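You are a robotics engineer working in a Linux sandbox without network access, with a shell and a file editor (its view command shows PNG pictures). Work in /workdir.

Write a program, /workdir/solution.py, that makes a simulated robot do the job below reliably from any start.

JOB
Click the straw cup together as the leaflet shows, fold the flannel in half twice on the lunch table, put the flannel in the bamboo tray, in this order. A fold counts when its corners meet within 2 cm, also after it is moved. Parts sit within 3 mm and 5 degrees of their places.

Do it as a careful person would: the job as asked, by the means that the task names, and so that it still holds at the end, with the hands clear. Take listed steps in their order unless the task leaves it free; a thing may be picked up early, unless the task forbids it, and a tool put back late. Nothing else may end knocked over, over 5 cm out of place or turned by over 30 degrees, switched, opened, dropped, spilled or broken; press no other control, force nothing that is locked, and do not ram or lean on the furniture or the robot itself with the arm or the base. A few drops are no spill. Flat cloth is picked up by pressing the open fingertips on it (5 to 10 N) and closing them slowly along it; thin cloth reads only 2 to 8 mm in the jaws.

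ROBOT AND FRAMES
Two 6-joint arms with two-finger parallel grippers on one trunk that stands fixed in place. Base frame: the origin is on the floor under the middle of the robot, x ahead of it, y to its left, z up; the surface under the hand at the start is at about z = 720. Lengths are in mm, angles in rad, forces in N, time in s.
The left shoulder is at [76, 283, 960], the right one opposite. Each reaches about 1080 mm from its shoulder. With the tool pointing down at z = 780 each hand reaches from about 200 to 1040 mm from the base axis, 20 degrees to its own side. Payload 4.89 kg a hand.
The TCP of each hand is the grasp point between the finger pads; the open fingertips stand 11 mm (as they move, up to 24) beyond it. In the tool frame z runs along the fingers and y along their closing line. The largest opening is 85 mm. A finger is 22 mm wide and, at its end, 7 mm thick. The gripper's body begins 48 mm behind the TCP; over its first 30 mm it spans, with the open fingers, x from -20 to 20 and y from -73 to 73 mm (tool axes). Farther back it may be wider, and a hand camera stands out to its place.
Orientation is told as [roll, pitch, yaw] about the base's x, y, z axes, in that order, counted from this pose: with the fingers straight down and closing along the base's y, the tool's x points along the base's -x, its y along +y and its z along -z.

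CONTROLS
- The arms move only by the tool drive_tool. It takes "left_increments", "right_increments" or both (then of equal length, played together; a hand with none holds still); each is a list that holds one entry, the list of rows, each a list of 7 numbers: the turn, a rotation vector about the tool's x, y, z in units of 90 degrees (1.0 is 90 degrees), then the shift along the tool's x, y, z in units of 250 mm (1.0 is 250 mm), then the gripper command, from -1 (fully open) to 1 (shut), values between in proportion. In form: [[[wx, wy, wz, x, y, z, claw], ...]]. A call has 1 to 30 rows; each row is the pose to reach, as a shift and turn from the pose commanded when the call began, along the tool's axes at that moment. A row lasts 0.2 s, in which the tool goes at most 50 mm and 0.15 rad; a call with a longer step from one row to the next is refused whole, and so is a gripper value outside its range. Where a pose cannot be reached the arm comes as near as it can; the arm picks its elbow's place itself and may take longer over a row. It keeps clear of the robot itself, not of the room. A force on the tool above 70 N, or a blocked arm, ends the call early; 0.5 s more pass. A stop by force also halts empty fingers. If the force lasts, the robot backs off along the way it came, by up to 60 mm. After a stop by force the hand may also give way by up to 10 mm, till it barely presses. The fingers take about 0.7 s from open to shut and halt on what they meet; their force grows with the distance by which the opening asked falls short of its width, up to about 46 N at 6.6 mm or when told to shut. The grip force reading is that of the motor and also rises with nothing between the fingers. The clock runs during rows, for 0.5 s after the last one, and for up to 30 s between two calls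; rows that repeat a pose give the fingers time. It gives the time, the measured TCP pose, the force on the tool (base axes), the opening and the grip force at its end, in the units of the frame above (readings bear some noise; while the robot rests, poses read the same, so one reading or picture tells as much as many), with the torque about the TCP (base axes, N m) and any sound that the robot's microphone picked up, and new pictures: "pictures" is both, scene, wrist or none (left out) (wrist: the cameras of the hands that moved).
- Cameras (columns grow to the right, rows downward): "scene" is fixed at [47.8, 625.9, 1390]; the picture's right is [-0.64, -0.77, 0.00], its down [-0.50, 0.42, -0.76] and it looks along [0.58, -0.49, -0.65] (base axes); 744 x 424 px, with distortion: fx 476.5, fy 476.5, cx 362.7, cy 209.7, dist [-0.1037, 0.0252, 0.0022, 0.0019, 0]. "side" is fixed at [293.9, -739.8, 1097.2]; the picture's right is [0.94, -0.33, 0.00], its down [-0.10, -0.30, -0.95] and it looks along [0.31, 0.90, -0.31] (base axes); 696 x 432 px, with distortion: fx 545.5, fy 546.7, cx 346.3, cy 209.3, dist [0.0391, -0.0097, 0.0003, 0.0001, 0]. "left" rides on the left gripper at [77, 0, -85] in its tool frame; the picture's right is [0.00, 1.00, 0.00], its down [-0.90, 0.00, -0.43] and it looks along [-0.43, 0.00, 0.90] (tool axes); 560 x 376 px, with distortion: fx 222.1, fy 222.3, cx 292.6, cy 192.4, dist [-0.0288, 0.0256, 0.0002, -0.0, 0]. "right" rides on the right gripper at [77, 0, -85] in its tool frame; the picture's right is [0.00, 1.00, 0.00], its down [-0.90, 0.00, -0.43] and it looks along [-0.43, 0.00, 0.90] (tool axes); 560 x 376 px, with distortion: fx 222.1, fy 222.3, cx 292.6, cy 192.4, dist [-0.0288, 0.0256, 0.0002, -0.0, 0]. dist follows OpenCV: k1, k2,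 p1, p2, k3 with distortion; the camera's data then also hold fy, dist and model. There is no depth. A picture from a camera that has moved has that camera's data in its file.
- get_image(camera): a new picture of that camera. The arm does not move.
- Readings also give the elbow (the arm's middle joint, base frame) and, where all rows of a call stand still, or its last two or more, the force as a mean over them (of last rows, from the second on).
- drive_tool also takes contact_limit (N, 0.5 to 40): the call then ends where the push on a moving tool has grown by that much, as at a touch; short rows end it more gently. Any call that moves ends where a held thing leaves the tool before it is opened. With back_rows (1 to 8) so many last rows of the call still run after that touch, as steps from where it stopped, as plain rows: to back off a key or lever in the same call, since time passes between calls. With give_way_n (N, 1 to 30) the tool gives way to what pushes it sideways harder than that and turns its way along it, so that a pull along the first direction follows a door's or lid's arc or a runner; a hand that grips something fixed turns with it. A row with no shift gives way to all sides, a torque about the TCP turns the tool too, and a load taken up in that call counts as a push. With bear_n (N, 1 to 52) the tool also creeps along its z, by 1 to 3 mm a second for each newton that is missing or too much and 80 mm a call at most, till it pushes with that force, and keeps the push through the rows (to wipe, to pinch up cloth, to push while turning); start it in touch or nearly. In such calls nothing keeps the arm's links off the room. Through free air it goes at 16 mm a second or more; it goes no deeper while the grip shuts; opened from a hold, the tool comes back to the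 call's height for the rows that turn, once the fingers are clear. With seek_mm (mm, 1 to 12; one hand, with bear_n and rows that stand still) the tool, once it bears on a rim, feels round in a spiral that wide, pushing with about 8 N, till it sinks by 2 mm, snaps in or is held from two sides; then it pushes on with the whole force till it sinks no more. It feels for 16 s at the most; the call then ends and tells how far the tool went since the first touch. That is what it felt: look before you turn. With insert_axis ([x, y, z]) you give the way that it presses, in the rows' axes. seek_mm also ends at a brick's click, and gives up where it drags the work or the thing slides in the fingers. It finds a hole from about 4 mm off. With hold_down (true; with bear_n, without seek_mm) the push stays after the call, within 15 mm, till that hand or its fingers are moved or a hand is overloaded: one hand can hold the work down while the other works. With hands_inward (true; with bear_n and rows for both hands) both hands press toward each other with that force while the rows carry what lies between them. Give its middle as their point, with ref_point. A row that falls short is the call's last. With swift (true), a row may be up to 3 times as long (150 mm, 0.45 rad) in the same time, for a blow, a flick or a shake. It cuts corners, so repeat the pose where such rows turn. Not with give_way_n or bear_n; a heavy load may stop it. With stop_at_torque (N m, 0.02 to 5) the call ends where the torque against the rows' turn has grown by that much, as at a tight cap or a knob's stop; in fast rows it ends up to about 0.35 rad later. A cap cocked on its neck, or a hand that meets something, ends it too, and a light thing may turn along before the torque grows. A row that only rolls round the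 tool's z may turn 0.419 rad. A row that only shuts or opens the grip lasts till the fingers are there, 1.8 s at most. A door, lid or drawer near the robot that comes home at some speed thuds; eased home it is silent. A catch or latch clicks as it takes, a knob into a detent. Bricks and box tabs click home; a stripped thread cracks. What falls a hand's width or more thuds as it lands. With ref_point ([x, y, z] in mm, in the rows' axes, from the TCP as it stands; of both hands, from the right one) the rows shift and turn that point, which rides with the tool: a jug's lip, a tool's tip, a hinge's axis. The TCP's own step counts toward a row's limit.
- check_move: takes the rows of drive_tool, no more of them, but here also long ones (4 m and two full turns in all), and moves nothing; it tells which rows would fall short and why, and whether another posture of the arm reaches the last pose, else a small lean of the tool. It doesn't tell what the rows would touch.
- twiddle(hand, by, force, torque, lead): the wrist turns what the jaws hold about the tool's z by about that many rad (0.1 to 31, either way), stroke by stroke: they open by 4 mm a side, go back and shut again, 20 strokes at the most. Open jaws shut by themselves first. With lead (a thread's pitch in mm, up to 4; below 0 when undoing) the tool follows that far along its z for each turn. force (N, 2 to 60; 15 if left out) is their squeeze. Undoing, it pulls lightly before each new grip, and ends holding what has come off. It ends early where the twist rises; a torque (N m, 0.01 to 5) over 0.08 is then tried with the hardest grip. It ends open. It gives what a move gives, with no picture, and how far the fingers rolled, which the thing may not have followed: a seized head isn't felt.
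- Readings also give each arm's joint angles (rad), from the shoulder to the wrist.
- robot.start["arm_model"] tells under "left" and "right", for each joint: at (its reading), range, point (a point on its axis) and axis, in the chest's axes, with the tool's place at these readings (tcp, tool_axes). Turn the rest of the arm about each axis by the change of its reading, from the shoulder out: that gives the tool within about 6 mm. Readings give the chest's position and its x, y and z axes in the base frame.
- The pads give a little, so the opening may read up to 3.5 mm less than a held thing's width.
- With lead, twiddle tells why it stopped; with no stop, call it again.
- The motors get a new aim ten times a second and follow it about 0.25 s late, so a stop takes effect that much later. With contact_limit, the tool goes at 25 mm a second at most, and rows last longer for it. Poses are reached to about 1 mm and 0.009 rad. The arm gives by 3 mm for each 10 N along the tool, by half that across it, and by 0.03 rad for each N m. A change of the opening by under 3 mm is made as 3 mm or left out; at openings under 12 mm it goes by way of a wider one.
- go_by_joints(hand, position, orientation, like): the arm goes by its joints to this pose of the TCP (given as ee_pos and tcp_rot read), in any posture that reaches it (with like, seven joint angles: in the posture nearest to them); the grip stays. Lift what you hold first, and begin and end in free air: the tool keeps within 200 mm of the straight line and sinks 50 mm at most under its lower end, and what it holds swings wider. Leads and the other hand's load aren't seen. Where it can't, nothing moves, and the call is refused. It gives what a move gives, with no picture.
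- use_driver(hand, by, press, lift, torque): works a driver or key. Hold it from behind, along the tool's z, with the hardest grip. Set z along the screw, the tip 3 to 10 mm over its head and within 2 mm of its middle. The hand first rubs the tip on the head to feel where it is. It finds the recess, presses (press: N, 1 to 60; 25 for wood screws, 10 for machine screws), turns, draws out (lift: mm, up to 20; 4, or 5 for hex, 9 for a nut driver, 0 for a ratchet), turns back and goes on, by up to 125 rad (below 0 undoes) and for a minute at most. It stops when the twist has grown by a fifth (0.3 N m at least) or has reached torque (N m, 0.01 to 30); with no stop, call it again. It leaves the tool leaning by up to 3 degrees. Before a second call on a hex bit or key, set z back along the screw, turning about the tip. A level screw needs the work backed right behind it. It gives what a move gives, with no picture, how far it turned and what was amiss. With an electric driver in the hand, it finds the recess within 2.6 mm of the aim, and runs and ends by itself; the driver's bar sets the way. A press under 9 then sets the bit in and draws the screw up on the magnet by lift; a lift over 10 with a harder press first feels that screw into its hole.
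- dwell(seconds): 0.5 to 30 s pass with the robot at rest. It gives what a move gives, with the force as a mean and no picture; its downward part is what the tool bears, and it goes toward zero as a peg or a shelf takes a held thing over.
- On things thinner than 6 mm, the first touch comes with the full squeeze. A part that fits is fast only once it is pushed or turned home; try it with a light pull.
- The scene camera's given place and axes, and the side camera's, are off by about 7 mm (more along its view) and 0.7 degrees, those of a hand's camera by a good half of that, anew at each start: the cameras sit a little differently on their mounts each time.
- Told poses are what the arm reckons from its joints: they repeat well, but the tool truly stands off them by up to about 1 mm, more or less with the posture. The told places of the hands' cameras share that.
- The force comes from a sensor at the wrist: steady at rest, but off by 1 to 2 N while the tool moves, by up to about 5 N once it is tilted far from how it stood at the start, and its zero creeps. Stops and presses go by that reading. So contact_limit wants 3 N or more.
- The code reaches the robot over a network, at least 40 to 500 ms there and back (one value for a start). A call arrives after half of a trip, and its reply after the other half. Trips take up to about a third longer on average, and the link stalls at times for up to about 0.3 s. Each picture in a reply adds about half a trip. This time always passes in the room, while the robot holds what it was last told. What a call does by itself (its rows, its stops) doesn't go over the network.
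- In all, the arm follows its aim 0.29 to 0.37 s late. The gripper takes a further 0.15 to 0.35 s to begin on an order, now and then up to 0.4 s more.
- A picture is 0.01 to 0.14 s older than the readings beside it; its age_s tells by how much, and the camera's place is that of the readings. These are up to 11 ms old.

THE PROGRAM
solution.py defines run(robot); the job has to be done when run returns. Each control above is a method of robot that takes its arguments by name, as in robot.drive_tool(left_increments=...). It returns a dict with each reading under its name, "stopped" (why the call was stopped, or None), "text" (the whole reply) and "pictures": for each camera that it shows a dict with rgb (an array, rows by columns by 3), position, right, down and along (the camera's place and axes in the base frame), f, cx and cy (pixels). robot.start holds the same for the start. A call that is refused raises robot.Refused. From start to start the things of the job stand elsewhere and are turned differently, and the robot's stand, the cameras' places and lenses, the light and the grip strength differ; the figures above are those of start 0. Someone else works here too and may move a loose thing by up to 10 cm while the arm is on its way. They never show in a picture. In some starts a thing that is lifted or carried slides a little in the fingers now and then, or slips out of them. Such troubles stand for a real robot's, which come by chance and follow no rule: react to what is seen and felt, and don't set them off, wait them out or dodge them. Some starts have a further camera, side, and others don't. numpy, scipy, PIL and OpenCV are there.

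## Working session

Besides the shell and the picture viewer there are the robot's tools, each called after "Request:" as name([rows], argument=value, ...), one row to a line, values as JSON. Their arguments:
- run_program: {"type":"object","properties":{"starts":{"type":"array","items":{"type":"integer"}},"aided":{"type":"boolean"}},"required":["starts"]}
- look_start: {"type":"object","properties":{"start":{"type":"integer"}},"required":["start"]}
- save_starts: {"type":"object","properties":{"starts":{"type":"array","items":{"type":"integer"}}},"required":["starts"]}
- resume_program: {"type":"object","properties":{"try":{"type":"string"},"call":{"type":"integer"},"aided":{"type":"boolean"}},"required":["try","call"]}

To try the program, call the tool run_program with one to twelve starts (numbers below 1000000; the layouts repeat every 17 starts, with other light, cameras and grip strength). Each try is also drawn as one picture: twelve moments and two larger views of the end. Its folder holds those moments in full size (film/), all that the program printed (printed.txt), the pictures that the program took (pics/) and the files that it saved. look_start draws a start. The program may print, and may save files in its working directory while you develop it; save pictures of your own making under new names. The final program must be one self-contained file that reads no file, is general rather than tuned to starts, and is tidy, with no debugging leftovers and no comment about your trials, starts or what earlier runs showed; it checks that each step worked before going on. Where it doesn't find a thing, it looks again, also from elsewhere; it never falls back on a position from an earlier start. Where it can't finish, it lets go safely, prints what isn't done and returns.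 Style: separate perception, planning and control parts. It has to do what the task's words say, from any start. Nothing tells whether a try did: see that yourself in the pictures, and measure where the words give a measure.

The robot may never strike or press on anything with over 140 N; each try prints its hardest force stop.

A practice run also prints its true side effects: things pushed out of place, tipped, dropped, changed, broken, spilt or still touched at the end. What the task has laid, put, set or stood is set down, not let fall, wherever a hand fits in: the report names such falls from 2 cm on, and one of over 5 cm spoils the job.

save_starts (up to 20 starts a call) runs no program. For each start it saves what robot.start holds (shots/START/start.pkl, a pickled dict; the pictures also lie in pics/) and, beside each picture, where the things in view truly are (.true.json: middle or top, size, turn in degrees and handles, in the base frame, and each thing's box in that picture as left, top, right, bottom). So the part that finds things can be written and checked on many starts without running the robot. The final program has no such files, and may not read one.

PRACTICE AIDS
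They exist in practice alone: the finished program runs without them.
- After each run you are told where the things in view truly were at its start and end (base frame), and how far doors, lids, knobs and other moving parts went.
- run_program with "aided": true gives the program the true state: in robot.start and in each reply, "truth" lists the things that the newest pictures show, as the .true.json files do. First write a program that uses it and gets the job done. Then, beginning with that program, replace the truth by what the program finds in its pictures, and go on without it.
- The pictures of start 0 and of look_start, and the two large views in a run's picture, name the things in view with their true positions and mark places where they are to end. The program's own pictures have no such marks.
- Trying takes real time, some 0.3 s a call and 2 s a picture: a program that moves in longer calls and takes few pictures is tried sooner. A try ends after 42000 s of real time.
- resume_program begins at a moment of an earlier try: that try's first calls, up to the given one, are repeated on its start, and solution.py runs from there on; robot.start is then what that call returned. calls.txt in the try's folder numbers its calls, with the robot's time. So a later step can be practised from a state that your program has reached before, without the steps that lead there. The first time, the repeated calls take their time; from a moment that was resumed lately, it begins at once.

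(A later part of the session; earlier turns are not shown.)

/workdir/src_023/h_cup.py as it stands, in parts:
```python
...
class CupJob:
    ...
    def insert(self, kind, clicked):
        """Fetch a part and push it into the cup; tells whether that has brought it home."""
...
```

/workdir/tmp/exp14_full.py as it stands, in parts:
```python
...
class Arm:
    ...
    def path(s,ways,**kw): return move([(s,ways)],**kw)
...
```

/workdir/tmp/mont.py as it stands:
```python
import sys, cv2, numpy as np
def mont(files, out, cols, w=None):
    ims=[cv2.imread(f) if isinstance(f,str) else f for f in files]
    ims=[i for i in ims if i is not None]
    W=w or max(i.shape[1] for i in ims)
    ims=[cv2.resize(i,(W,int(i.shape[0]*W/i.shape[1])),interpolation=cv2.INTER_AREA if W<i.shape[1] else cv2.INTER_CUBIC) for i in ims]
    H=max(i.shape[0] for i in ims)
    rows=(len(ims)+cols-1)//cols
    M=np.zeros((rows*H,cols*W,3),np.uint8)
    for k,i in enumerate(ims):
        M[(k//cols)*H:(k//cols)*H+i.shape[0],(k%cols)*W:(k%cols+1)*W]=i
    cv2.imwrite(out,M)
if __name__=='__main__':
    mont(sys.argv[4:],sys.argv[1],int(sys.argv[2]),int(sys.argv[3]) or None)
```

Request:
run_program(starts=[102,103,104,105,107,108,113,114,115,116,117,118], aided=true)

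```text
start 102: the program ran to its end; ended at 250 s after 104 calls; force stops 0; side effects: none; picture: runs/025_start102/film.png
truly, at the start (base frame, mm): two-handled cup holder middle [649.0, -44.0, 756.0], turned -11.0 degrees; white cup liner middle [647.0, -168.0, 773.0], turned -93.0 degrees; purple name band middle [639.0, -264.0, 735.0], turned -93.0 degrees; blue straw middle [644.0, -342.0, 790.0], turned -93.0 degrees; yellow cup lid middle [556.0, -167.0, 742.0], turned -93.0 degrees; pink mouthpiece middle [548.0, -252.0, 743.0], turned -93.0 degrees; green straw cover middle [549.0, -322.0, 762.0], turned -93.0 degrees; flannel middle [595.0, 195.0, 738.0], its own corners [[499.0, 207.0, 723.0], [582.0, 133.0, 723.0], [771.0, 227.0, 723.0], [561.0, 302.0, 725.0]], 38% lying open; lunch table top [750.0, 100.0, 720.0], turned -180.0 degrees; cloth tray top [519.0, 421.0, 725.0], turned -70.0 degrees; cup parts board middle [598.0, -244.0, 742.0], turned -93.0 degrees; bamboo tray middle [519.0, 421.0, 729.0], turned -70.0 degrees; straw cup leaflet middle [914.0, 164.0, 853.0], turned -75.0 degrees
truly, at the end (base frame, mm): two-handled cup holder middle [447.0, -420.0, 756.0], turned -90.0 degrees; white cup liner middle [647.0, -168.0, 773.0], turned -93.0 degrees; purple name band middle [639.0, -264.0, 735.0], turned -93.0 degrees; blue straw middle [644.0, -342.0, 790.0], turned -93.0 degrees; yellow cup lid middle [556.0, -167.0, 742.0], turned -93.0 degrees; pink mouthpiece middle [548.0, -252.0, 743.0], turned -93.0 degrees; green straw cover middle [549.0, -322.0, 762.0], turned -93.0 degrees; flannel middle [531.0, 421.0, 739.0], its own corners [[456.0, 371.0, 730.0], [549.0, 515.0, 765.0], [590.0, 523.0,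 742.0], [596.0, 511.0, 743.0]], 32% lying open; lunch table top [750.0, 100.0, 720.0], turned -180.0 degrees; cloth tray top [519.0, 421.0, 725.0], turned -70.0 degrees; bamboo tray middle [519.0, 421.0, 729.0], turned -70.0 degrees; cup parts board middle [598.0, -244.0, 742.0], turned -93.0 degrees; straw cup leaflet middle [914.0, 164.0, 853.0], turned -75.0 degrees

start 103: the program ran to its end; ended at 219 s after 91 calls; force stops 0; side effects: none; picture: runs/025_start103/film.png
truly, at the start (base frame, mm): two-handled cup holder middle [673.0, -20.0, 756.0], turned 111.0 degrees; white cup liner middle [690.0, -167.0, 773.0], turned -90.0 degrees; purple name band middle [687.0, -263.0, 735.0], turned -90.0 degrees; blue straw middle [695.0, -340.0, 790.0], turned -90.0 degrees; yellow cup lid middle [600.0, -170.0, 742.0], turned -90.0 degrees; pink mouthpiece middle [595.0, -255.0, 743.0], turned -90.0 degrees; green straw cover middle [600.0, -325.0, 762.0], turned -90.0 degrees; flannel middle [645.0, 195.0, 738.0], its own corners [[549.0, 207.0, 723.0], [632.0, 133.0, 723.0], [821.0, 226.0, 723.0], [611.0, 301.0, 725.0]], 38% lying open; lunch table top [800.0, 100.0, 720.0], turned 180.0 degrees; cloth tray top [665.0, 436.0, 725.0], turned -86.0 degrees; cup parts board middle [645.0, -245.0, 742.0], turned -90.0 degrees; bamboo tray middle [665.0, 436.0, 729.0], turned -86.0 degrees; straw cup leaflet middle [968.0, 19.0, 853.0], turned -102.0 degrees
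truly, at the end (base frame, mm): two-handled cup holder middle [497.0, -423.0, 756.0], turned 90.0 degrees; white cup liner middle [690.0, -167.0, 773.0], turned -90.0 degrees; purple name band middle [687.0, -263.0, 735.0], turned -90.0 degrees; blue straw middle [695.0, -340.0, 790.0], turned -90.0 degrees; yellow cup lid middle [600.0, -170.0, 742.0], turned -90.0 degrees; pink mouthpiece middle [595.0, -255.0, 743.0], turned -90.0 degrees; green straw cover middle [600.0, -325.0, 762.0], turned -90.0 degrees; flannel middle [659.0, 434.0, 738.0], its own corners [[733.0, 488.0, 728.0], [709.0, 516.0, 731.0], [703.0, 511.0, 728.0], [734.0, 488.0, 734.0]], 28% lying open; lunch table top [800.0, 100.0, 720.0], turned 180.0 degrees; cloth tray top [665.0, 436.0, 725.0], turned -86.0 degrees; bamboo tray middle [665.0, 436.0, 729.0], turned -86.0 degrees; cup parts board middle [645.0, -245.0, 742.0], turned -90.0 degrees

start 104: the program ran to its end; ended at 141 s after 60 calls; force stops 0; side effects: face cloth is still touched; picture: runs/025_start104/film.png
truly, at the start (base frame, mm): two-handled cup holder middle [623.0, -55.0, 756.0], turned -2.0 degrees; white cup liner middle [590.0, -217.0, 773.0], turned -90.0 degrees; purple name band middle [587.0, -313.0, 735.0], turned -90.0 degrees; blue straw middle [595.0, -390.0, 790.0], turned -90.0 degrees; yellow cup lid middle [500.0, -220.0, 742.0], turned -90.0 degrees; pink mouthpiece middle [495.0, -305.0, 743.0], turned -90.0 degrees; green straw cover middle [500.0, -375.0, 762.0], turned -90.0 degrees; flannel middle [545.0, 143.0, 740.0], its own corners [[450.0, 157.0, 723.0], [532.0, 83.0, 723.0], [719.0, 176.0, 723.0], [507.0, 241.0, 757.0]], 35% lying open; lunch table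 top [700.0, 50.0, 720.0], turned 180.0 degrees; cloth tray top [563.0, 322.0, 725.0], turned -93.0 degrees; bamboo tray middle [563.0, 322.0, 729.0], turned -93.0 degrees; cup parts board middle [545.0, -295.0, 742.0], turned -90.0 degrees; straw cup leaflet middle [868.0, 147.0, 853.0], turned -104.0 degrees
truly, at the end (base frame, mm): two-handled cup holder middle [396.0, -473.0, 756.0], turned -90.0 degrees; white cup liner middle [590.0, -217.0, 773.0], turned -90.0 degrees; purple name band middle [587.0, -313.0, 735.0], turned -90.0 degrees; blue straw middle [595.0, -390.0, 790.0], turned -90.0 degrees; yellow cup lid middle [500.0, -220.0, 742.0], turned -90.0 degrees; pink mouthpiece middle [495.0, -305.0, 743.0], turned -90.0 degrees; green straw cover middle [500.0, -375.0, 762.0], turned -90.0 degrees; flannel middle [480.0, 31.0, 740.0], its own corners [[406.0, 176.0, 723.0], [408.0, -116.0, 724.0], [456.0, -77.0, 789.0], [465.0, 135.0, 785.0]], 49% lying open; lunch table top [700.0, 50.0, 720.0], turned 180.0 degrees; cloth tray top [563.0, 322.0, 725.0], turned -93.0 degrees; bamboo tray middle [563.0, 322.0, 729.0], turned -93.0 degrees; cup parts board middle [545.0, -295.0, 742.0], turned -90.0 degrees; straw cup leaflet middle [868.0, 147.0, 853.0], turned -104.0 degrees
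Not done: fold the flannel twice (the left hand does not reach).
Not done: put the flannel in the tray.

start 105: the program ran to its end; ended at 233 s after 92 calls; force stops 0; side effects: none; picture: runs/025_start105/film.png
truly, at the start (base frame, mm): two-handled cup holder middle [764.0, -62.0, 756.0], turned -139.0 degrees; white cup liner middle [761.0, -222.0, 773.0], turned -95.0 degrees; purple name band middle [750.0, -317.0, 735.0], turned -95.0 degrees; blue straw middle [752.0, -395.0, 790.0], turned -95.0 degrees; yellow cup lid middle [671.0, -217.0, 742.0], turned -95.0 degrees; pink mouthpiece middle [659.0, -302.0, 743.0], turned -95.0 degrees; green straw cover middle [658.0, -372.0, 762.0], turned -95.0 degrees; flannel middle [695.0, 145.0, 738.0], its own corners [[599.0, 157.0, 723.0], [682.0, 83.0, 723.0], [871.0, 177.0, 723.0], [661.0, 252.0, 725.0]], 38% lying open; lunch table top [850.0, 50.0, 720.0], turned -180.0 degrees; cloth tray top [611.0, 354.0, 725.0], turned -65.0 degrees; cup parts board middle [710.0, -296.0, 742.0], turned -95.0 degrees; bamboo tray middle [611.0, 354.0, 729.0], turned -65.0 degrees
truly, at the end (base frame, mm): two-handled cup holder middle [547.0, -478.0, 756.0], turned -90.0 degrees; white cup liner middle [761.0, -222.0, 773.0], turned -95.0 degrees; purple name band middle [750.0, -317.0, 735.0], turned -95.0 degrees; blue straw middle [752.0, -395.0, 790.0], turned -95.0 degrees; yellow cup lid middle [671.0, -217.0, 742.0], turned -95.0 degrees; pink mouthpiece middle [659.0, -302.0, 743.0], turned -95.0 degrees; green straw cover middle [658.0, -372.0, 762.0], turned -95.0 degrees; flannel middle [611.0, 350.0, 737.0], its own corners [[645.0, 427.0, 728.0], [629.0, 433.0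, 751.0], [621.0, 446.0, 728.0], [657.0, 440.0, 728.0]], 29% lying open; lunch table top [850.0, 50.0, 720.0], turned -180.0 degrees; cloth tray top [611.0, 354.0, 725.0], turned -65.0 degrees; bamboo tray middle [611.0, 354.0, 729.0], turned -65.0 degrees; cup parts board middle [710.0, -296.0, 742.0], turned -95.0 degrees

start 107: the program ran to its end; ended at 221 s after 91 calls; force stops 0; side effects: none; picture: runs/025_start107/film.png
truly, at the start (base frame, mm): two-handled cup holder middle [703.0, -32.0, 756.0], turned 85.0 degrees; white cup liner middle [746.0, -168.0, 773.0], turned -94.0 degrees; purple name band middle [736.0, -263.0, 735.0], turned -94.0 degrees; blue straw middle [739.0, -341.0, 790.0], turned -94.0 degrees; yellow cup lid middle [656.0, -165.0, 742.0], turned -94.0 degrees; pink mouthpiece middle [645.0, -249.0, 743.0], turned -94.0 degrees; green straw cover middle [645.0, -319.0, 762.0], turned -94.0 degrees; flannel middle [696.0, 194.0, 739.0], its own corners [[600.0, 207.0, 723.0], [682.0, 133.0, 723.0], [871.0, 224.0, 723.0], [663.0, 288.0, 757.0]], 36% lying open; lunch table top [850.0, 100.0, 720.0], turned 180.0 degrees; cloth tray top [705.0, 381.0, 725.0], turned -86.0 degrees; cup parts board middle [696.0, -243.0, 742.0], turned -94.0 degrees; bamboo tray middle [705.0, 381.0, 729.0], turned -86.0 degrees
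truly, at the end (base frame, mm): two-handled cup holder middle [547.0, -429.0, 756.0], turned 90.0 degrees; white cup liner middle [743.0, -133.0, 773.0], turned -95.0 degrees; purple name band middle [733.0, -229.0, 735.0], turned -95.0 degrees; blue straw middle [735.0, -305.0, 790.0], turned -93.0 degrees; yellow cup lid middle [653.0, -129.0, 742.0], turned -94.0 degrees; pink mouthpiece middle [642.0, -214.0, 743.0], turned -95.0 degrees; green straw cover middle [641.0, -284.0, 762.0], turned -94.0 degrees; flannel middle [702.0, 382.0, 737.0], its own corners [[778.0, 443.0, 728.0], [751.0, 462.0, 736.0], [766.0, 451.0, 734.0], [770.0, 437.0, 733.0]], 28% lying open; lunch table top [850.0, 100.0, 720.0], turned 180.0 degrees; cloth tray top [705.0, 381.0, 725.0], turned -86.0 degrees; bamboo tray middle [705.0, 381.0, 729.0], turned -86.0 degrees; cup parts board middle [692.0, -206.0, 742.0], turned -94.0 degrees; straw cup leaflet middle [1006.0, 68.0, 853.0], turned -102.0 degrees

start 108: the program ran to its end; ended at 258 s after 91 calls; force stops 0; side effects: none; picture: runs/025_start108/film.png
truly, at the start (base frame, mm): two-handled cup holder middle [713.0, -18.0, 756.0], turned 83.0 degrees; white cup liner middle [745.0, -168.0, 773.0], turned -84.0 degrees; purple name band middle [751.0, -263.0, 735.0], turned -84.0 degrees; blue straw middle [767.0, -339.0, 790.0], turned -84.0 degrees; yellow cup lid middle [656.0, -179.0, 742.0], turned -84.0 degrees; pink mouthpiece middle [577.0, -191.0, 728.0], turned -60.0 degrees; green straw cover middle [671.0, -334.0, 762.0], turned -84.0 degrees; flannel middle [695.0, 195.0, 738.0], its own corners [[599.0, 207.0, 723.0], [682.0, 133.0, 723.0], [871.0, 226.0, 723.0], [665.0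, 300.0, 724.0]], 37% lying open; lunch table top [850.0, 100.0, 720.0], turned 180.0 degrees; cloth tray top [651.0, 406.0, 725.0], turned -83.0 degrees; cup parts board middle [708.0, -250.0, 742.0], turned -84.0 degrees; bamboo tray middle [651.0, 406.0, 729.0], turned -83.0 degrees
truly, at the end (base frame, mm): two-handled cup holder middle [547.0, -429.0, 756.0], turned 90.0 degrees; white cup liner middle [745.0, -168.0, 773.0], turned -84.0 degrees; purple name band middle [751.0, -263.0, 735.0], turned -84.0 degrees; blue straw middle [767.0, -339.0, 790.0], turned -84.0 degrees; yellow cup lid middle [656.0, -179.0, 742.0], turned -84.0 degrees; pink mouthpiece middle [577.0, -191.0, 728.0], turned -60.0 degrees; green straw cover middle [671.0, -334.0, 762.0], turned -84.0 degrees; flannel middle [662.0, 417.0, 737.0], its own corners [[716.0, 491.0, 728.0], [709.0, 483.0, 752.0], [710.0, 501.0, 737.0], [728.0, 488.0, 732.0]], 27% lying open; lunch table top [850.0, 100.0, 720.0], turned 180.0 degrees; cloth tray top [651.0, 406.0, 725.0], turned -83.0 degrees; bamboo tray middle [651.0, 406.0, 729.0], turned -83.0 degrees; cup parts board middle [708.0, -250.0, 742.0], turned -84.0 degrees; straw cup leaflet middle [1029.0, 120.0, 853.0], turned -104.0 degrees

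start 113: the program ran to its end; ended at 291 s after 107 calls; force stops 0; side effects: cloth tray was pushed out of place; picture: runs/025_start113/film.png
truly, at the start (base frame, mm): two-handled cup holder middle [714.0, -121.0, 756.0], turned 93.0 degrees; white cup liner middle [740.0, -267.0, 773.0], turned -90.0 degrees; purple name band middle [737.0, -363.0, 735.0], turned -90.0 degrees; blue straw middle [745.0, -440.0, 790.0], turned -90.0 degrees; yellow cup lid middle [650.0, -270.0, 742.0], turned -90.0 degrees; pink mouthpiece middle [645.0, -355.0, 743.0], turned -90.0 degrees; green straw cover middle [650.0, -425.0, 762.0], turned -90.0 degrees; flannel middle [695.0, 95.0, 738.0], its own corners [[599.0, 107.0, 723.0], [682.0, 33.0, 723.0], [871.0, 126.0, 723.0], [661.0, 201.0, 725.0]], 38% lying open; lunch table top [850.0, 0.0, 720.0], turned 180.0 degrees; cloth tray top [718.0, 350.0, 725.0], turned -112.0 degrees; cup parts board middle [695.0, -345.0, 742.0], turned -90.0 degrees; bamboo tray middle [718.0, 350.0, 729.0], turned -112.0 degrees
truly, at the end (base frame, mm): two-handled cup holder middle [547.0, -520.0, 756.0], turned 90.0 degrees; white cup liner middle [740.0, -267.0, 773.0], turned -90.0 degrees; purple name band middle [737.0, -363.0, 735.0], turned -90.0 degrees; blue straw middle [745.0, -440.0, 790.0], turned -90.0 degrees; yellow cup lid middle [650.0, -270.0, 742.0], turned -90.0 degrees; pink mouthpiece middle [645.0, -355.0, 743.0], turned -90.0 degrees; green straw cover middle [650.0, -425.0, 762.0], turned -90.0 degrees; flannel middle [734.0, 450.0, 742.0], its own corners [[715.0, 528.0, 728.0], [675.0, 517.0, 728.0], [687.0, 518.0, 728.0], [710.0, 531.0, 732.0]], 26% lying open; lunch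 table top [850.0, 0.0, 720.0], turned 180.0 degrees; cloth tray top [685.0, 561.0, 725.0], turned -63.0 degrees; cup parts board middle [695.0, -345.0, 742.0], turned -90.0 degrees; bamboo tray middle [685.0, 561.0, 729.0], turned -63.0 degrees
Not done: put the flannel in the tray (the tray is nowhere to be seen).

start 114: the program ran to its end; ended at 249 s after 92 calls; force stops 0; side effects: none; picture: runs/025_start114/film.png
truly, at the start (base frame, mm): two-handled cup holder middle [682.0, 9.0, 756.0], turned -168.0 degrees; white cup liner middle [690.0, -117.0, 773.0], turned -90.0 degrees; purple name band middle [687.0, -213.0, 735.0], turned -90.0 degrees; blue straw middle [695.0, -290.0, 790.0], turned -90.0 degrees; yellow cup lid middle [600.0, -120.0, 742.0], turned -90.0 degrees; pink mouthpiece middle [595.0, -205.0, 743.0], turned -90.0 degrees; green straw cover middle [600.0, -275.0, 762.0], turned -90.0 degrees; flannel middle [645.0, 245.0, 740.0], its own corners [[550.0, 258.0, 723.0], [632.0, 183.0, 723.0], [820.0, 278.0, 723.0], [613.0, 352.0, 741.0]], 37% lying open; lunch table top [800.0, 150.0, 720.0], turned 180.0 degrees; cloth tray top [576.0, 444.0, 725.0], turned -111.0 degrees; cup parts board middle [645.0, -195.0, 742.0], turned -90.0 degrees; bamboo tray middle [576.0, 444.0, 729.0], turned -111.0 degrees; straw cup leaflet middle [982.0, 232.0, 853.0], turned -81.0 degrees
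truly, at the end (base frame, mm): two-handled cup holder middle [497.0, -366.0, 756.0], turned -90.0 degrees; white cup liner middle [690.0, -117.0, 773.0], turned -90.0 degrees; purple name band middle [687.0, -213.0, 735.0], turned -90.0 degrees; blue straw middle [695.0, -290.0, 790.0], turned -90.0 degrees; yellow cup lid middle [600.0, -120.0, 742.0], turned -90.0 degrees; pink mouthpiece middle [595.0, -205.0, 743.0], turned -90.0 degrees; green straw cover middle [600.0, -275.0, 762.0], turned -90.0 degrees; flannel middle [567.0, 447.0, 737.0], its own corners [[551.0, 535.0, 728.0], [538.0, 536.0, 744.0], [553.0, 540.0, 737.0], [549.0, 537.0, 733.0]], 27% lying open; lunch table top [800.0, 150.0, 720.0], turned 180.0 degrees; cloth tray top [576.0, 444.0, 725.0], turned -111.0 degrees; bamboo tray middle [576.0, 444.0, 729.0], turned -111.0 degrees; cup parts board middle [645.0, -195.0, 742.0], turned -90.0 degrees; straw cup leaflet middle [982.0, 232.0, 853.0], turned -81.0 degrees

start 115: the program ran to its end; ended at 321 s after 122 calls; force stops 0; side effects: none; picture: runs/025_start115/film.png
truly, at the start (base frame, mm): two-handled cup holder middle [603.0, -72.0, 756.0], turned 84.0 degrees; white cup liner middle [640.0, -217.0, 773.0], turned -90.0 degrees; purple name band middle [637.0, -313.0, 735.0], turned -90.0 degrees; blue straw middle [645.0, -390.0, 790.0], turned -90.0 degrees; yellow cup lid middle [550.0, -220.0, 742.0], turned -90.0 degrees; pink mouthpiece middle [545.0, -305.0, 743.0], turned -90.0 degrees; green straw cover middle [550.0, -375.0, 762.0], turned -90.0 degrees; flannel middle [595.0, 145.0, 738.0], its own corners [[499.0, 157.0, 723.0], [582.0, 83.0, 723.0], [771.0, 176.0, 723.0],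 [561.0, 251.0, 725.0]], 38% lying open; lunch table top [750.0, 50.0, 720.0], turned 180.0 degrees; cloth tray top [535.0, 386.0, 725.0], turned -96.0 degrees; bamboo tray middle [535.0, 386.0, 729.0], turned -96.0 degrees; cup parts board middle [595.0, -295.0, 742.0], turned -90.0 degrees
truly, at the end (base frame, mm): two-handled cup holder middle [447.0, -466.0, 756.0], turned 90.0 degrees; white cup liner middle [640.0, -217.0, 773.0], turned -90.0 degrees; purple name band middle [637.0, -313.0, 735.0], turned -90.0 degrees; blue straw middle [645.0, -390.0, 790.0], turned -90.0 degrees; yellow cup lid middle [550.0, -220.0, 742.0], turned -90.0 degrees; pink mouthpiece middle [545.0, -305.0, 743.0], turned -90.0 degrees; green straw cover middle [550.0, -375.0, 762.0], turned -90.0 degrees; flannel middle [562.0, 19.0, 727.0], its own corners [[597.0, 142.0, 723.0], [723.0, -75.0, 723.0], [437.0, -129.0, 723.0], [454.0, 166.0, 723.0]], 71% lying open; lunch table top [750.0, 50.0, 720.0], turned 180.0 degrees; cloth tray top [535.0, 386.0, 725.0], turned -96.0 degrees; cup parts board middle [595.0, -295.0, 742.0], turned -90.0 degrees; straw cup leaflet middle [922.0, -15.0, 853.0], turned -89.0 degrees

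start 116: the program ran to its end; ended at 253 s after 92 calls; force stops 0; side effects: none; picture: runs/025_start116/film.png
truly, at the start (base frame, mm): two-handled cup holder middle [623.0, -137.0, 756.0], turned 17.0 degrees; white cup liner middle [640.0, -267.0, 773.0], turned -90.0 degrees; purple name band middle [637.0, -363.0, 735.0], turned -90.0 degrees; blue straw middle [645.0, -440.0, 790.0], turned -90.0 degrees; yellow cup lid middle [550.0, -270.0, 742.0], turned -90.0 degrees; pink mouthpiece middle [699.0, -269.0, 728.0], turned -23.0 degrees; green straw cover middle [550.0, -425.0, 762.0], turned -90.0 degrees; flannel middle [596.0, 94.0, 739.0], its own corners [[500.0, 107.0, 723.0], [582.0, 33.0, 723.0], [770.0, 128.0, 723.0], [566.0, 199.0, 724.0]], 36% lying open; lunch table top [750.0, 0.0, 720.0], turned 180.0 degrees; cloth tray top [584.0, 306.0, 725.0], turned -105.0 degrees; cup parts board middle [595.0, -345.0, 742.0], turned -90.0 degrees; bamboo tray middle [584.0, 306.0, 729.0], turned -105.0 degrees; straw cup leaflet middle [914.0, 86.0, 853.0], turned -83.0 degrees
truly, at the end (base frame, mm): two-handled cup holder middle [448.0, -518.0, 756.0], turned 90.0 degrees; white cup liner middle [640.0, -267.0, 773.0], turned -90.0 degrees; purple name band middle [637.0, -363.0, 735.0], turned -90.0 degrees; blue straw middle [645.0, -440.0, 790.0], turned -90.0 degrees; yellow cup lid middle [550.0, -270.0, 742.0], turned -90.0 degrees; pink mouthpiece middle [699.0, -269.0, 728.0], turned -23.0 degrees; green straw cover middle [550.0, -425.0, 762.0], turned -90.0 degrees; flannel middle [568.0, 299.0, 738.0], its own corners [[533.0, 377.0, 728.0], [525.0, 385.0, 745.0], [537.0, 395.0, 730.0], [530.0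, 381.0, 732.0]], 27% lying open; lunch table top [750.0, 0.0, 720.0], turned 180.0 degrees; cloth tray top [584.0, 307.0, 725.0], turned -105.0 degrees; bamboo tray middle [584.0, 307.0, 729.0], turned -105.0 degrees; cup parts board middle [595.0, -345.0, 742.0], turned -90.0 degrees; straw cup leaflet middle [914.0, 86.0, 853.0], turned -83.0 degrees

start 117: the program ran to its end; ended at 238 s after 92 calls; force stops 0; side effects: none; picture: runs/025_start117/film.png
truly, at the start (base frame, mm): two-handled cup holder middle [709.0, -54.0, 756.0], turned 176.0 degrees; white cup liner middle [690.0, -167.0, 773.0], turned -90.0 degrees; purple name band middle [687.0, -263.0, 735.0], turned -90.0 degrees; blue straw middle [695.0, -340.0, 790.0], turned -90.0 degrees; yellow cup lid middle [600.0, -170.0, 742.0], turned -90.0 degrees; pink mouthpiece middle [595.0, -255.0, 743.0], turned -90.0 degrees; green straw cover middle [600.0, -325.0, 762.0], turned -90.0 degrees; flannel middle [645.0, 195.0, 739.0], its own corners [[550.0, 207.0, 723.0], [632.0, 133.0, 723.0], [819.0, 223.0, 723.0], [607.0, 297.0, 740.0]], 36% lying open; lunch table top [800.0, 100.0, 720.0], turned 180.0 degrees; cloth tray top [599.0, 415.0, 725.0], turned -111.0 degrees; cup parts board middle [645.0, -245.0, 742.0], turned -90.0 degrees; bamboo tray middle [599.0, 415.0, 729.0], turned -111.0 degrees
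truly, at the end (base frame, mm): two-handled cup holder middle [497.0, -424.0, 756.0], turned 90.0 degrees; white cup liner middle [690.0, -167.0, 773.0], turned -90.0 degrees; purple name band middle [687.0, -263.0, 735.0], turned -90.0 degrees; blue straw middle [695.0, -340.0, 790.0], turned -90.0 degrees; yellow cup lid middle [600.0, -170.0, 742.0], turned -90.0 degrees; pink mouthpiece middle [595.0, -255.0, 743.0], turned -90.0 degrees; green straw cover middle [600.0, -325.0, 762.0], turned -90.0 degrees; flannel middle [599.0, 415.0, 740.0], its own corners [[581.0, 491.0, 728.0], [577.0, 501.0, 751.0], [563.0, 507.0, 732.0], [573.0, 509.0, 728.0]], 26% lying open; lunch table top [800.0, 100.0, 720.0], turned 180.0 degrees; cloth tray top [599.0, 415.0, 725.0], turned -111.0 degrees; bamboo tray middle [599.0, 415.0, 729.0], turned -111.0 degrees; cup parts board middle [645.0, -245.0, 742.0], turned -90.0 degrees; straw cup leaflet middle [974.0, 219.0, 853.0], turned -77.0 degrees

start 118: the program ran to its end; ended at 238 s after 92 calls; force stops 0; side effects: none; picture: runs/025_start118/film.png
truly, at the start (base frame, mm): two-handled cup holder middle [776.0, -101.0, 756.0], turned -129.0 degrees; white cup liner middle [755.0, -272.0, 773.0], turned -96.0 degrees; purple name band middle [742.0, -367.0, 735.0], turned -96.0 degrees; blue straw middle [742.0, -445.0, 790.0], turned -96.0 degrees; yellow cup lid middle [665.0, -265.0, 742.0], turned -96.0 degrees; pink mouthpiece middle [651.0, -349.0, 743.0], turned -96.0 degrees; green straw cover middle [649.0, -419.0, 762.0], turned -96.0 degrees; flannel middle [695.0, 95.0, 738.0], its own corners [[599.0, 107.0, 723.0], [682.0, 33.0, 723.0], [871.0, 126.0, 723.0],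 [661.0, 201.0, 725.0]], 38% lying open; lunch table top [850.0, 0.0, 720.0], turned 180.0 degrees; cloth tray top [654.0, 338.0, 725.0], turned -57.0 degrees; cup parts board middle [702.0, -345.0, 742.0], turned -96.0 degrees; bamboo tray middle [654.0, 338.0, 729.0], turned -57.0 degrees; straw cup leaflet middle [1013.0, -73.0, 853.0], turned -95.0 degrees
truly, at the end (base frame, mm): two-handled cup holder middle [547.0, -531.0, 756.0], turned -90.0 degrees; white cup liner middle [755.0, -272.0, 773.0], turned -96.0 degrees; purple name band middle [742.0, -367.0, 735.0], turned -96.0 degrees; blue straw middle [742.0, -445.0, 790.0], turned -96.0 degrees; yellow cup lid middle [665.0, -265.0, 742.0], turned -96.0 degrees; pink mouthpiece middle [651.0, -349.0, 743.0], turned -96.0 degrees; green straw cover middle [649.0, -419.0, 762.0], turned -96.0 degrees; flannel middle [661.0, 346.0, 737.0], its own corners [[705.0, 429.0, 728.0], [676.0, 434.0, 741.0], [684.0, 435.0, 731.0], [705.0, 427.0, 733.0]], 28% lying open; lunch table top [850.0, 0.0, 720.0], turned 180.0 degrees; cloth tray top [654.0, 338.0, 725.0], turned -57.0 degrees; bamboo tray middle [654.0, 338.0, 729.0], turned -57.0 degrees; cup parts board middle [702.0, -345.0, 742.0], turned -96.0 degrees
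```

```bash
cd /workdir; python3 tmp/fs2.py 025 | sed 's/spread: .*(\([01]\.[0-9]* t[0-9]* \[[^(]*\)$/spread: \1/'; python3 tmp/fs5.py 025 | grep -v half
```

```text
025_start102 0INSET:40,SLANT:0,FLAP1:41,SIDE2:False 
   spread: 1.0 t12 [292,296,294,294]r7) 
   fold_o: f4/0 f5/0 g4.4 g-1,15 s6,9 t21 [301,151,296,140]r7 
   fold_a: f7/-0 g6.8 MAX 13 [[-1,7],[-1,7],[-11,-1]] z[3,8,13,27] t34 [152,136,141,141]r4 
   put_in: f13/-0 g10.8 MAX 184 [[52,174],[64,173],[73,146]] z[19,8,10,37] t59 [201,219,155,132]r64 f15/4 g10.8 MAX 203 [[54,190],[67,191],[80,151]] z[10,23,22,45] t57 [205,193,148,129]r43
025_start103 1INSET:0,SLANT:45,FLAP1:40,SIDE2:True 
   spread: 1.0 t12 [302,300,303,304]r7) 
   fold_o: f5/-0 f5/-0 g3.6 g-1,-3 s-6,18 t22 [298,150,307,147]r4 
   fold_a: f7/-0 g6.8 MAX 38 [[-1,-5],[24,-28],[29,-25]] z[3,9,8,17] t42 [158,156,141,175]r27 
   put_in: f13/-0 g11.2 MAX 39 [[0,1],[24,-29],[29,-23]] z[8,14,8,11] t47 [154,138,166,157]r24
025_start104 2INSET:0,SLANT:45,FLAP1:52,SIDE2:False 
   spread: 0.98 t22 [295,298,296,295]r34) 
   fold_o: f4/-0 f5/-0 g3.6 !!ht hand does not reach !!ft hand does not reach
025_start105 3INSET:40,SLANT:0,FLAP1:31,SIDE2:True 
   spread: 1.0 t10 [296,295,296,299]r7) 
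   fold_o: f5/0 f5/-0 g4.2 g8,24 s7,11 t21 [303,150,301,145]r8 
   fold_a: f8/0 g6.8 MAX 35 [[6,8],[31,-18],[6,-19]] z[3,6,7,27] t35 [166,149,138,174]r27 
   put_in: f14/-0 g9.9 MAX 36 [[6,17],[28,-12],[13,-11]] z[8,8,8,31] t39 [150,150,170,169]r26
025_start107 5INSET:0,SLANT:45,FLAP1:52,SIDE2:True 
   spread: 0.99 t12 [288,292,292,294]r9) 
   fold_o: f3/-0 f4/-0 g4.4 g-9,-3 s-8,14 t23 [281,143,294,143]r5 
   fold_a: f8/7 g8.8 MAX 32 [[-5,-6],[9,-9],[21,-24]] z[3,11,12,14] t38 [150,146,138,161]r15 
   put_in: f14/-1 g12.0 MAX 33 [[-6,-8],[8,-12],[19,-27]] z[8,13,14,16] t41 [157,152,163,156]r17
025_start108 6INSET:40,SLANT:0,FLAP1:41,SIDE2:True 
   spread: 1.0 t12 [296,300,301,303]r9) 
   fold_o: f4/-1 f4/-0 g4.4 g0,21 s10,12 t21 [311,154,301,146]r9 
   fold_a: f7/-0 g7.1 MAX 24 [[0,10],[14,-3],[-10,-6]] z[3,7,12,29] t34 [158,140,144,164]r15 
   put_in: f13/-1 g11.1 MAX 22 [[-5,11],[11,-4],[-7,-8]] z[8,12,17,32] t38 [137,147,150,151]r17
025_start113 11INSET:0,SLANT:45,FLAP1:40,SIDE2:True 
   spread: 1.0 t12 [294,298,297,298]r9) 
   fold_o: f5/0 f5/-1 g4.0 g-5,-6 s-4,13 t23 [293,147,302,144]r5 
   fold_a: f7/-0 g6.8 MAX 37 [[-4,-5],[19,-25],[27,-26]] z[3,9,9,16] t36 [149,154,141,168]r27 
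   put_in: f14/-0 g12.0 MAX 47 [[13,17],[41,2],[47,-4]] z[8,8,8,8] t44 [164,141,142,145]r23 f15/4 g16.0 !! is nowhere to be seen !! is nowhere to be seen 
   put_in: !! is nowhere to be seen !! is nowhere to be seen
025_start114 12INSET:0,SLANT:45,FLAP1:52,SIDE2:False 
   spread: 1.0 t12 [298,296,298,301]r6) 
   fold_o: f3/-1 f4/-1 g3.5 g-5,-4 s-3,12 t19 [295,146,303,148]r6 
   fold_a: f6/-1 g6.8 MAX 14 [[-2,-1],[-4,-1],[6,-12]] z[3,9,14,21] t30 [148,148,142,150]r10 
   put_in: f14/-0 g12.4 MAX 16 [[3,1],[1,5],[11,-6]] z[8,13,17,24] t35 [155,151,158,159]r13
025_start115 13INSET:0,SLANT:45,FLAP1:40,SIDE2:False 
   spread: 1.0 t13 [296,298,299,300]r9) 
   fold_o: f5/0 f4/-0 g3.6 !!ft hand does not reach 
   spread: (0.52 t21) f8/-0 g3.6 f7/-0 g4.4 (0.6 t38) !!nnel does not lie flat 
   spread: (0.6 t38) (0.66 t33) f4/-1 g3.2 f7/-0 g4.8 (0.64 t31) !!nnel does not lie flat 
   spread: (0.64 t31) (0.71 t40) !!!! CAP
025_start116 14INSET:40,SLANT:0,FLAP1:31,SIDE2:False 
   spread: 1.0 t11 [295,295,296,300]r10) 
   fold_o: f4/-1 f5/-0 g2.8 g5,0 s0,0 t13 [298,144,298,144]r5 
   fold_a: f7/-0 g9.2 MAX 17 [[6,0],[7,15],[11,-1]] z[3,8,13,26] t37 [158,147,144,149]r19 
   put_in: f14/-1 g10.5 MAX 18 [[4,3],[3,18],[10,4]] z[8,12,10,25] t39 [167,153,149,147]r15
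025_start117 15INSET:40,SLANT:0,FLAP1:41,SIDE2:False 
   spread: 1.0 t12 [300,298,302,305]r7) 
   fold_o: f3/-1 f4/-0 g4.8 g-1,21 s9,11 t21 [312,155,305,150]r7 
   fold_a: f6/-1 g7.2 MAX 19 [[0,10],[2,8],[-16,4]] z[3,8,14,30] t35 [157,145,146,153]r9 
   put_in: f13/-1 g12.0 MAX 24 [[16,12],[23,5],[8,7]] z[8,8,12,31] t47 [151,141,151,146]r11
025_start118 16INSET:0,SLANT:45,FLAP1:52,SIDE2:True 
   spread: 1.0 t11 [295,298,299,301]r8) 
   fold_o: f4/-0 f4/-0 g3.6 g-2,0 s-3,12 t18 [300,146,302,145]r7 
   fold_a: f7/-0 g6.9 MAX 32 [[0,-1],[16,-15],[22,-23]] z[3,9,4,23] t33 [148,150,142,168]r22 
   put_in: f14/-1 g12.0 MAX 30 [[-2,-1],[14,-17],[17,-24]] z[8,13,11,21] t36 [143,144,158,152]r23
025_start102 VAR0INSET:40,SLANT:0,FLAP1:41,SIDE2:False
   1 held    near [[8,-1],[8,-2]]      L [12,25,18]     g4.4   R [5,-39,20]     g4.4
   1 over    near [[8,-1],[8,-2]]      L [24,23,36]     g4.0   R [15,-40,34]    g4.0
   1 opened  near [[8,-1],[8,-2]]      L [-6,31,47]     g42.4  R [-11,-37,48]   g42.4
   1 seen    near [[8,-1],[8,-2]]      L [-21,37,8]     g85.2  R [-25,-41,13]   g85.2
   2 held    left [[-4,-10],[-4,-10]]  3rd [-49,13,57]    top [-25,-15,15]   g6.8
   2 over    left [[-4,-10],[-4,-9]]   3rd [-40,25,24]    top [-28,-26,45]   g6.4
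   2 opened  left [[-4,-10],[-4,-9]]   3rd [-40,24,22]    top [-36,10,46]    g42.0
   2 seen    left [[-4,-10],[-4,-9]]   3rd [-49,25,13]    top [-39,17,27]    g85.2
025_start103 VAR1INSET:0,SLANT:45,FLAP1:40,SIDE2:True
   1 held    near [[6,0],[3,0]]        L [2,-3,32]      g3.6   R [-1,3,19]      g3.6
   1 over    near [[6,0],[3,0]]        L [-1,-7,33]     g3.6   R [10,12,28]     g3.2
   1 opened  near [[6,0],[3,0]]        L [0,-8,31]      g42.0  R [11,11,30]     g42.4
   1 seen    near [[6,0],[3,0]]        L [-7,-3,9]      g85.2  R [5,-3,9]       g85.2
   2 held    left [[-2,-10],[-1,-9]]   3rd [-37,9,52]     top [-31,-17,23]   g6.8
   2 over    left [[-2,-10],[-1,-9]]   3rd [-38,11,35]    top [-34,-24,49]   g6.8
   2 opened  left [[-2,-10],[-1,-9]]   3rd [-40,10,33]    top [-46,8,45]     g42.0
   2 seen    left [[-2,-10],[-1,-9]]   3rd [-64,-7,8]     top [-70,-5,17]    g85.2
025_start104 VAR2INSET:0,SLANT:45,FLAP1:52,SIDE2:False
   1 held    near [[5,0],[7,1]]        L [3,-5,15]      g6.0   R [2,5,19]       g3.6
025_start105 VAR3INSET:40,SLANT:0,FLAP1:31,SIDE2:True
   1 held    near [[12,3],[5,2]]       L [12,23,12]     g4.2   R [-5,-36,19]    g4.2
   1 over    near [[9,2],[5,2]]        L [29,23,32]     g3.4   R [8,-34,19]     g3.4
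   1 opened  near [[10,2],[5,3]]       L [-10,33,36]    g41.4  R [13,-28,46]    g42.2
   1 seen    near [[10,2],[6,2]]       L [-20,38,8]     g84.7  R [-22,-35,10]   g85.1
   2 held    left [[-4,-11],[-4,-10]]  3rd [-53,-2,52]    top [-24,2,21]     g6.8
   2 over    left [[-4,-10],[-3,-10]]  3rd [-46,22,28]    top [-24,-20,34]   g6.8
   2 opened  left [[-4,-10],[-3,-10]]  3rd [-44,20,22]    top [-28,0,55]     g42.2
   2 seen    left [[-4,-10],[-3,-10]]  3rd [-76,-2,7]     top [-51,-2,27]    g84.7
025_start107 VAR5INSET:0,SLANT:45,FLAP1:52,SIDE2:True
   1 held    near [[5,0],[2,1]]        L [3,-4,19]      g3.9   R [-2,-1,18]     g4.4
   1 over    near [[5,0],[2,1]]        L [8,-16,27]     g3.1   R [13,10,27]     g4.4
   1 opened  near [[5,0],[2,1]]        L [0,-10,47]     g42.4  R [2,-3,47]      g42.1
   1 seen    near [[5,0],[2,1]]        L [-14,6,18]     g85.3  R [-10,-22,19]   g85.3
   2 held    left [[-1,-5],[-1,-5]]    3rd [-40,-19,25]   top [-40,-25,3]    g8.8
   2 over    left [[-1,-5],[-2,-5]]    3rd [-36,-29,47]   top [-30,-58,38]   g7.5
   2 opened  left [[-1,-5],[-2,-5]]    3rd [-36,26,39]    top [-40,-61,42]   g42.4
   2 seen    left [[-1,-5],[-4,-2]]    3rd [-57,21,12]    top [-66,4,14]     g85.3
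025_start108 VAR6INSET:40,SLANT:0,FLAP1:41,SIDE2:True
   1 held    near [[12,2],[9,0]]       L [8,27,15]      g4.8   R [6,-32,17]     g4.4
   1 over    near [[11,2],[9,0]]       L [23,26,33]     g4.0   R [18,-33,32]    g4.0
   1 opened  near [[11,2],[9,0]]       L [-4,31,43]     g42.0  R [-10,-31,48]   g42.0
   1 seen    near [[11,1],[9,0]]       L [-17,37,9]     g85.3  R [-24,-36,13]   g85.3
   2 held    left [[-3,-9],[-3,-10]]   3rd [-44,3,54]     top [-24,1,18]     g7.1
   2 over    left [[-3,-9],[-3,-10]]   3rd [-46,15,37]    top [-25,-19,32]   g6.7
   2 opened  left [[-3,-9],[-3,-10]]   3rd [-43,17,29]    top [-25,5,49]     g42.0
   2 seen    left [[-3,-9],[-3,-9]]    3rd [-63,7,12]     top [-39,4,29]     g85.3
025_start113 VAR11INSET:0,SLANT:45,FLAP1:40,SIDE2:True
   1 held    near [[3,-1],[3,1]]       L [4,-5,31]      g4.0   R [-5,-1,20]     g4.0
   1 over    near [[0,-1],[4,1]]       L [-1,-8,34]     g3.6   R [15,7,27]      g3.2
   1 opened  near [[0,-1],[4,0]]       L [0,-7,33]      g42.0  R [15,-1,32]     g42.0
   1 seen    near [[0,-1],[4,0]]       L [-8,1,9]       g84.8  R [6,-11,9]      g85.2
   2 held    left [[-1,-9],[-1,-10]]   3rd [-39,-8,51]    top [-32,-28,21]   g6.8
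   2 over    left [[-1,-9],[-1,-9]]    3rd [-40,8,42]     top [-34,-34,54]   g6.4
   2 opened  left [[-1,-9],[-1,-9]]    3rd [-40,8,33]     top [-50,4,39]     g42.0
   2 seen    left [[-1,-9],[-1,-9]]    3rd [-61,-6,9]     top [-68,-10,16]   g84.8
025_start114 VAR12INSET:0,SLANT:45,FLAP1:52,SIDE2:False
   1 held    near [[6,-2],[4,1]]       L [2,-4,19]      g5.7   R [-3,-1,17]     g3.5
   1 over    near [[5,-1],[4,1]]       L [7,-16,29]     g4.9   R [14,10,28]     g3.5
   1 opened  near [[5,-2],[4,1]]       L [1,-9,46]      g42.1  R [8,-11,45]     g42.1
   1 seen    near [[5,-2],[4,1]]       L [-12,5,18]     g85.3  R [-5,-19,18]    g85.3
   2 held    left [[-1,-6],[-1,-7]]    3rd [-39,7,54]     top [-36,-19,17]   g6.8
   2 over    left [[-1,-6],[-1,-6]]    3rd [-33,16,32]    top [-36,-33,44]   g6.8
   2 opened  left [[-1,-6],[-1,-6]]    3rd [-33,17,27]    top [-48,6,36]     g42.1
   2 seen    left [[-1,-6],[-4,-4]]    3rd [-42,21,14]    top [-51,10,21]    g85.3
025_start115 VAR13INSET:0,SLANT:45,FLAP1:40,SIDE2:False
   1 held    near [[5,-1],[3,-1]]      L [-2,2,32]      g3.6   R [3,5,23]       g3.6
   1 over    near [[5,-1],[3,-1]]      L [7,-2,32]      g2.9   R [4,14,29]      g3.6
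   1 opened  near [[5,-1],[3,-1]]      L [4,-2,31]      g42.4  R [-3,5,34]      g42.0
025_start116 VAR14INSET:40,SLANT:0,FLAP1:31,SIDE2:False
   1 held    near [[10,4],[6,3]]       L [-2,25,40]     g4.0   R [7,-40,29]     g2.8
   1 over    near [[7,4],[6,3]]        L [-3,25,40]     g4.0   R [7,-41,36]     g2.8
   1 opened  near [[7,4],[6,3]]        L [-5,25,36]     g41.5  R [5,-42,27]     g41.5
   1 seen    near [[7,4],[6,3]]        L [-15,33,9]     g84.8  R [-2,-44,12]    g84.8
   2 held    left [[-2,-8],[-2,-8]]    3rd [-41,-22,31]   top [-32,-21,16]   g9.2
   2 over    left [[-1,-8],[-2,-8]]    3rd [-46,-16,48]   top [-43,-29,39]   g8.5
   2 opened  left [[-1,-8],[-2,-8]]    3rd [-41,30,29]    top [-45,15,35]    g42.5
   2 seen    left [[-1,-8],[-2,-8]]    3rd [-51,35,13]    top [-54,18,26]    g84.8
025_start117 VAR15INSET:40,SLANT:0,FLAP1:41,SIDE2:False
   1 held    near [[11,2],[5,1]]       L [6,27,24]      g6.1   R [6,-31,17]     g4.8
   1 over    near [[10,1],[5,1]]       L [17,26,36]     g5.1   R [18,-34,32]    g4.8
   1 opened  near [[10,1],[5,1]]       L [-6,29,38]     g42.0  R [-16,-28,49]   g41.6
   1 seen    near [[10,1],[5,1]]       L [-15,38,8]     g85.1  R [-29,-33,14]   g84.7
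   2 held    left [[-4,-9],[-4,-9]]    3rd [-45,3,57]     top [-25,2,20]     g7.2
   2 over    left [[-4,-9],[-4,-9]]    3rd [-44,19,32]    top [-26,-19,33]   g6.8
   2 opened  left [[-4,-9],[-4,-8]]    3rd [-42,19,26]    top [-26,9,49]     g41.6
   2 seen    left [[-4,-9],[-5,-8]]    3rd [-48,21,14]    top [-30,16,30]    g85.1
025_start118 VAR16INSET:0,SLANT:45,FLAP1:52,SIDE2:True
   1 held    near [[7,0],[4,1]]        L [6,-5,26]      g6.4   R [-3,0,17]      g3.6
   1 over    near [[0,0],[6,1]]        L [0,-14,33]     g4.8   R [14,12,27]     g3.6
   1 opened  near [[0,0],[6,1]]        L [-7,-6,44]     g42.4  R [7,-5,46]      g42.0
   1 seen    near [[0,0],[6,1]]        L [-21,8,9]      g85.3  R [-5,-19,17]    g85.3
   2 held    left [[0,-7],[0,-7]]      3rd [-45,-2,54]    top [-37,-18,20]   g6.9
   2 over    left [[0,-7],[0,-6]]      3rd [-43,15,33]    top [-36,-33,45]   g6.4
   2 opened  left [[0,-7],[-1,-6]]     3rd [-40,14,26]    top [-49,3,40]     g42.0
   2 seen    left [[0,-7],[-2,-5]]     3rd [-61,1,4]      top [-66,-8,23]    g85.3
```

```bash
cd /workdir; python3 - <<'E'
import sys,glob,cv2,re; sys.path.insert(0,'tmp')
from mont import mont
ims=[]
for r in ('025_start102','025_start117','025_start113','025_start114','025_start118','024_start98','024_start99','024_start96'):
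    fs=sorted(glob.glob(f'runs/{r}/pics/*.png'),key=lambda f:f.split('/')[-1])
    k=max(i for i,f in enumerate(fs) if f.endswith('right.png'))
    L=[f for f in fs[k+1:] if 'left' in f]
    for f in (fs[k],L[1],L[3]):
        im=cv2.imread(f); im=im[0:300,100:500] if f!=L[1] else im[40:340,100:500]; cv2.putText(im,r[-8:],(3,15),0,.55,(255,255,255),2); ims.append(im)
mont(ims,'tmp/m.png',6,310)
E
grep -B2 '!! ' runs/025_start104/log.txt runs/025_start115/log.txt | cut -c1-420 | grep -i 'reach' | head -8
```

```text
runs/025_start104/log.txt:!! fold_once: the right hand does not reach
runs/025_start104/log.txt:!! let_go: the left hand does not reach
runs/025_start115/log.txt:!! fold_once: the left hand does not reach
```

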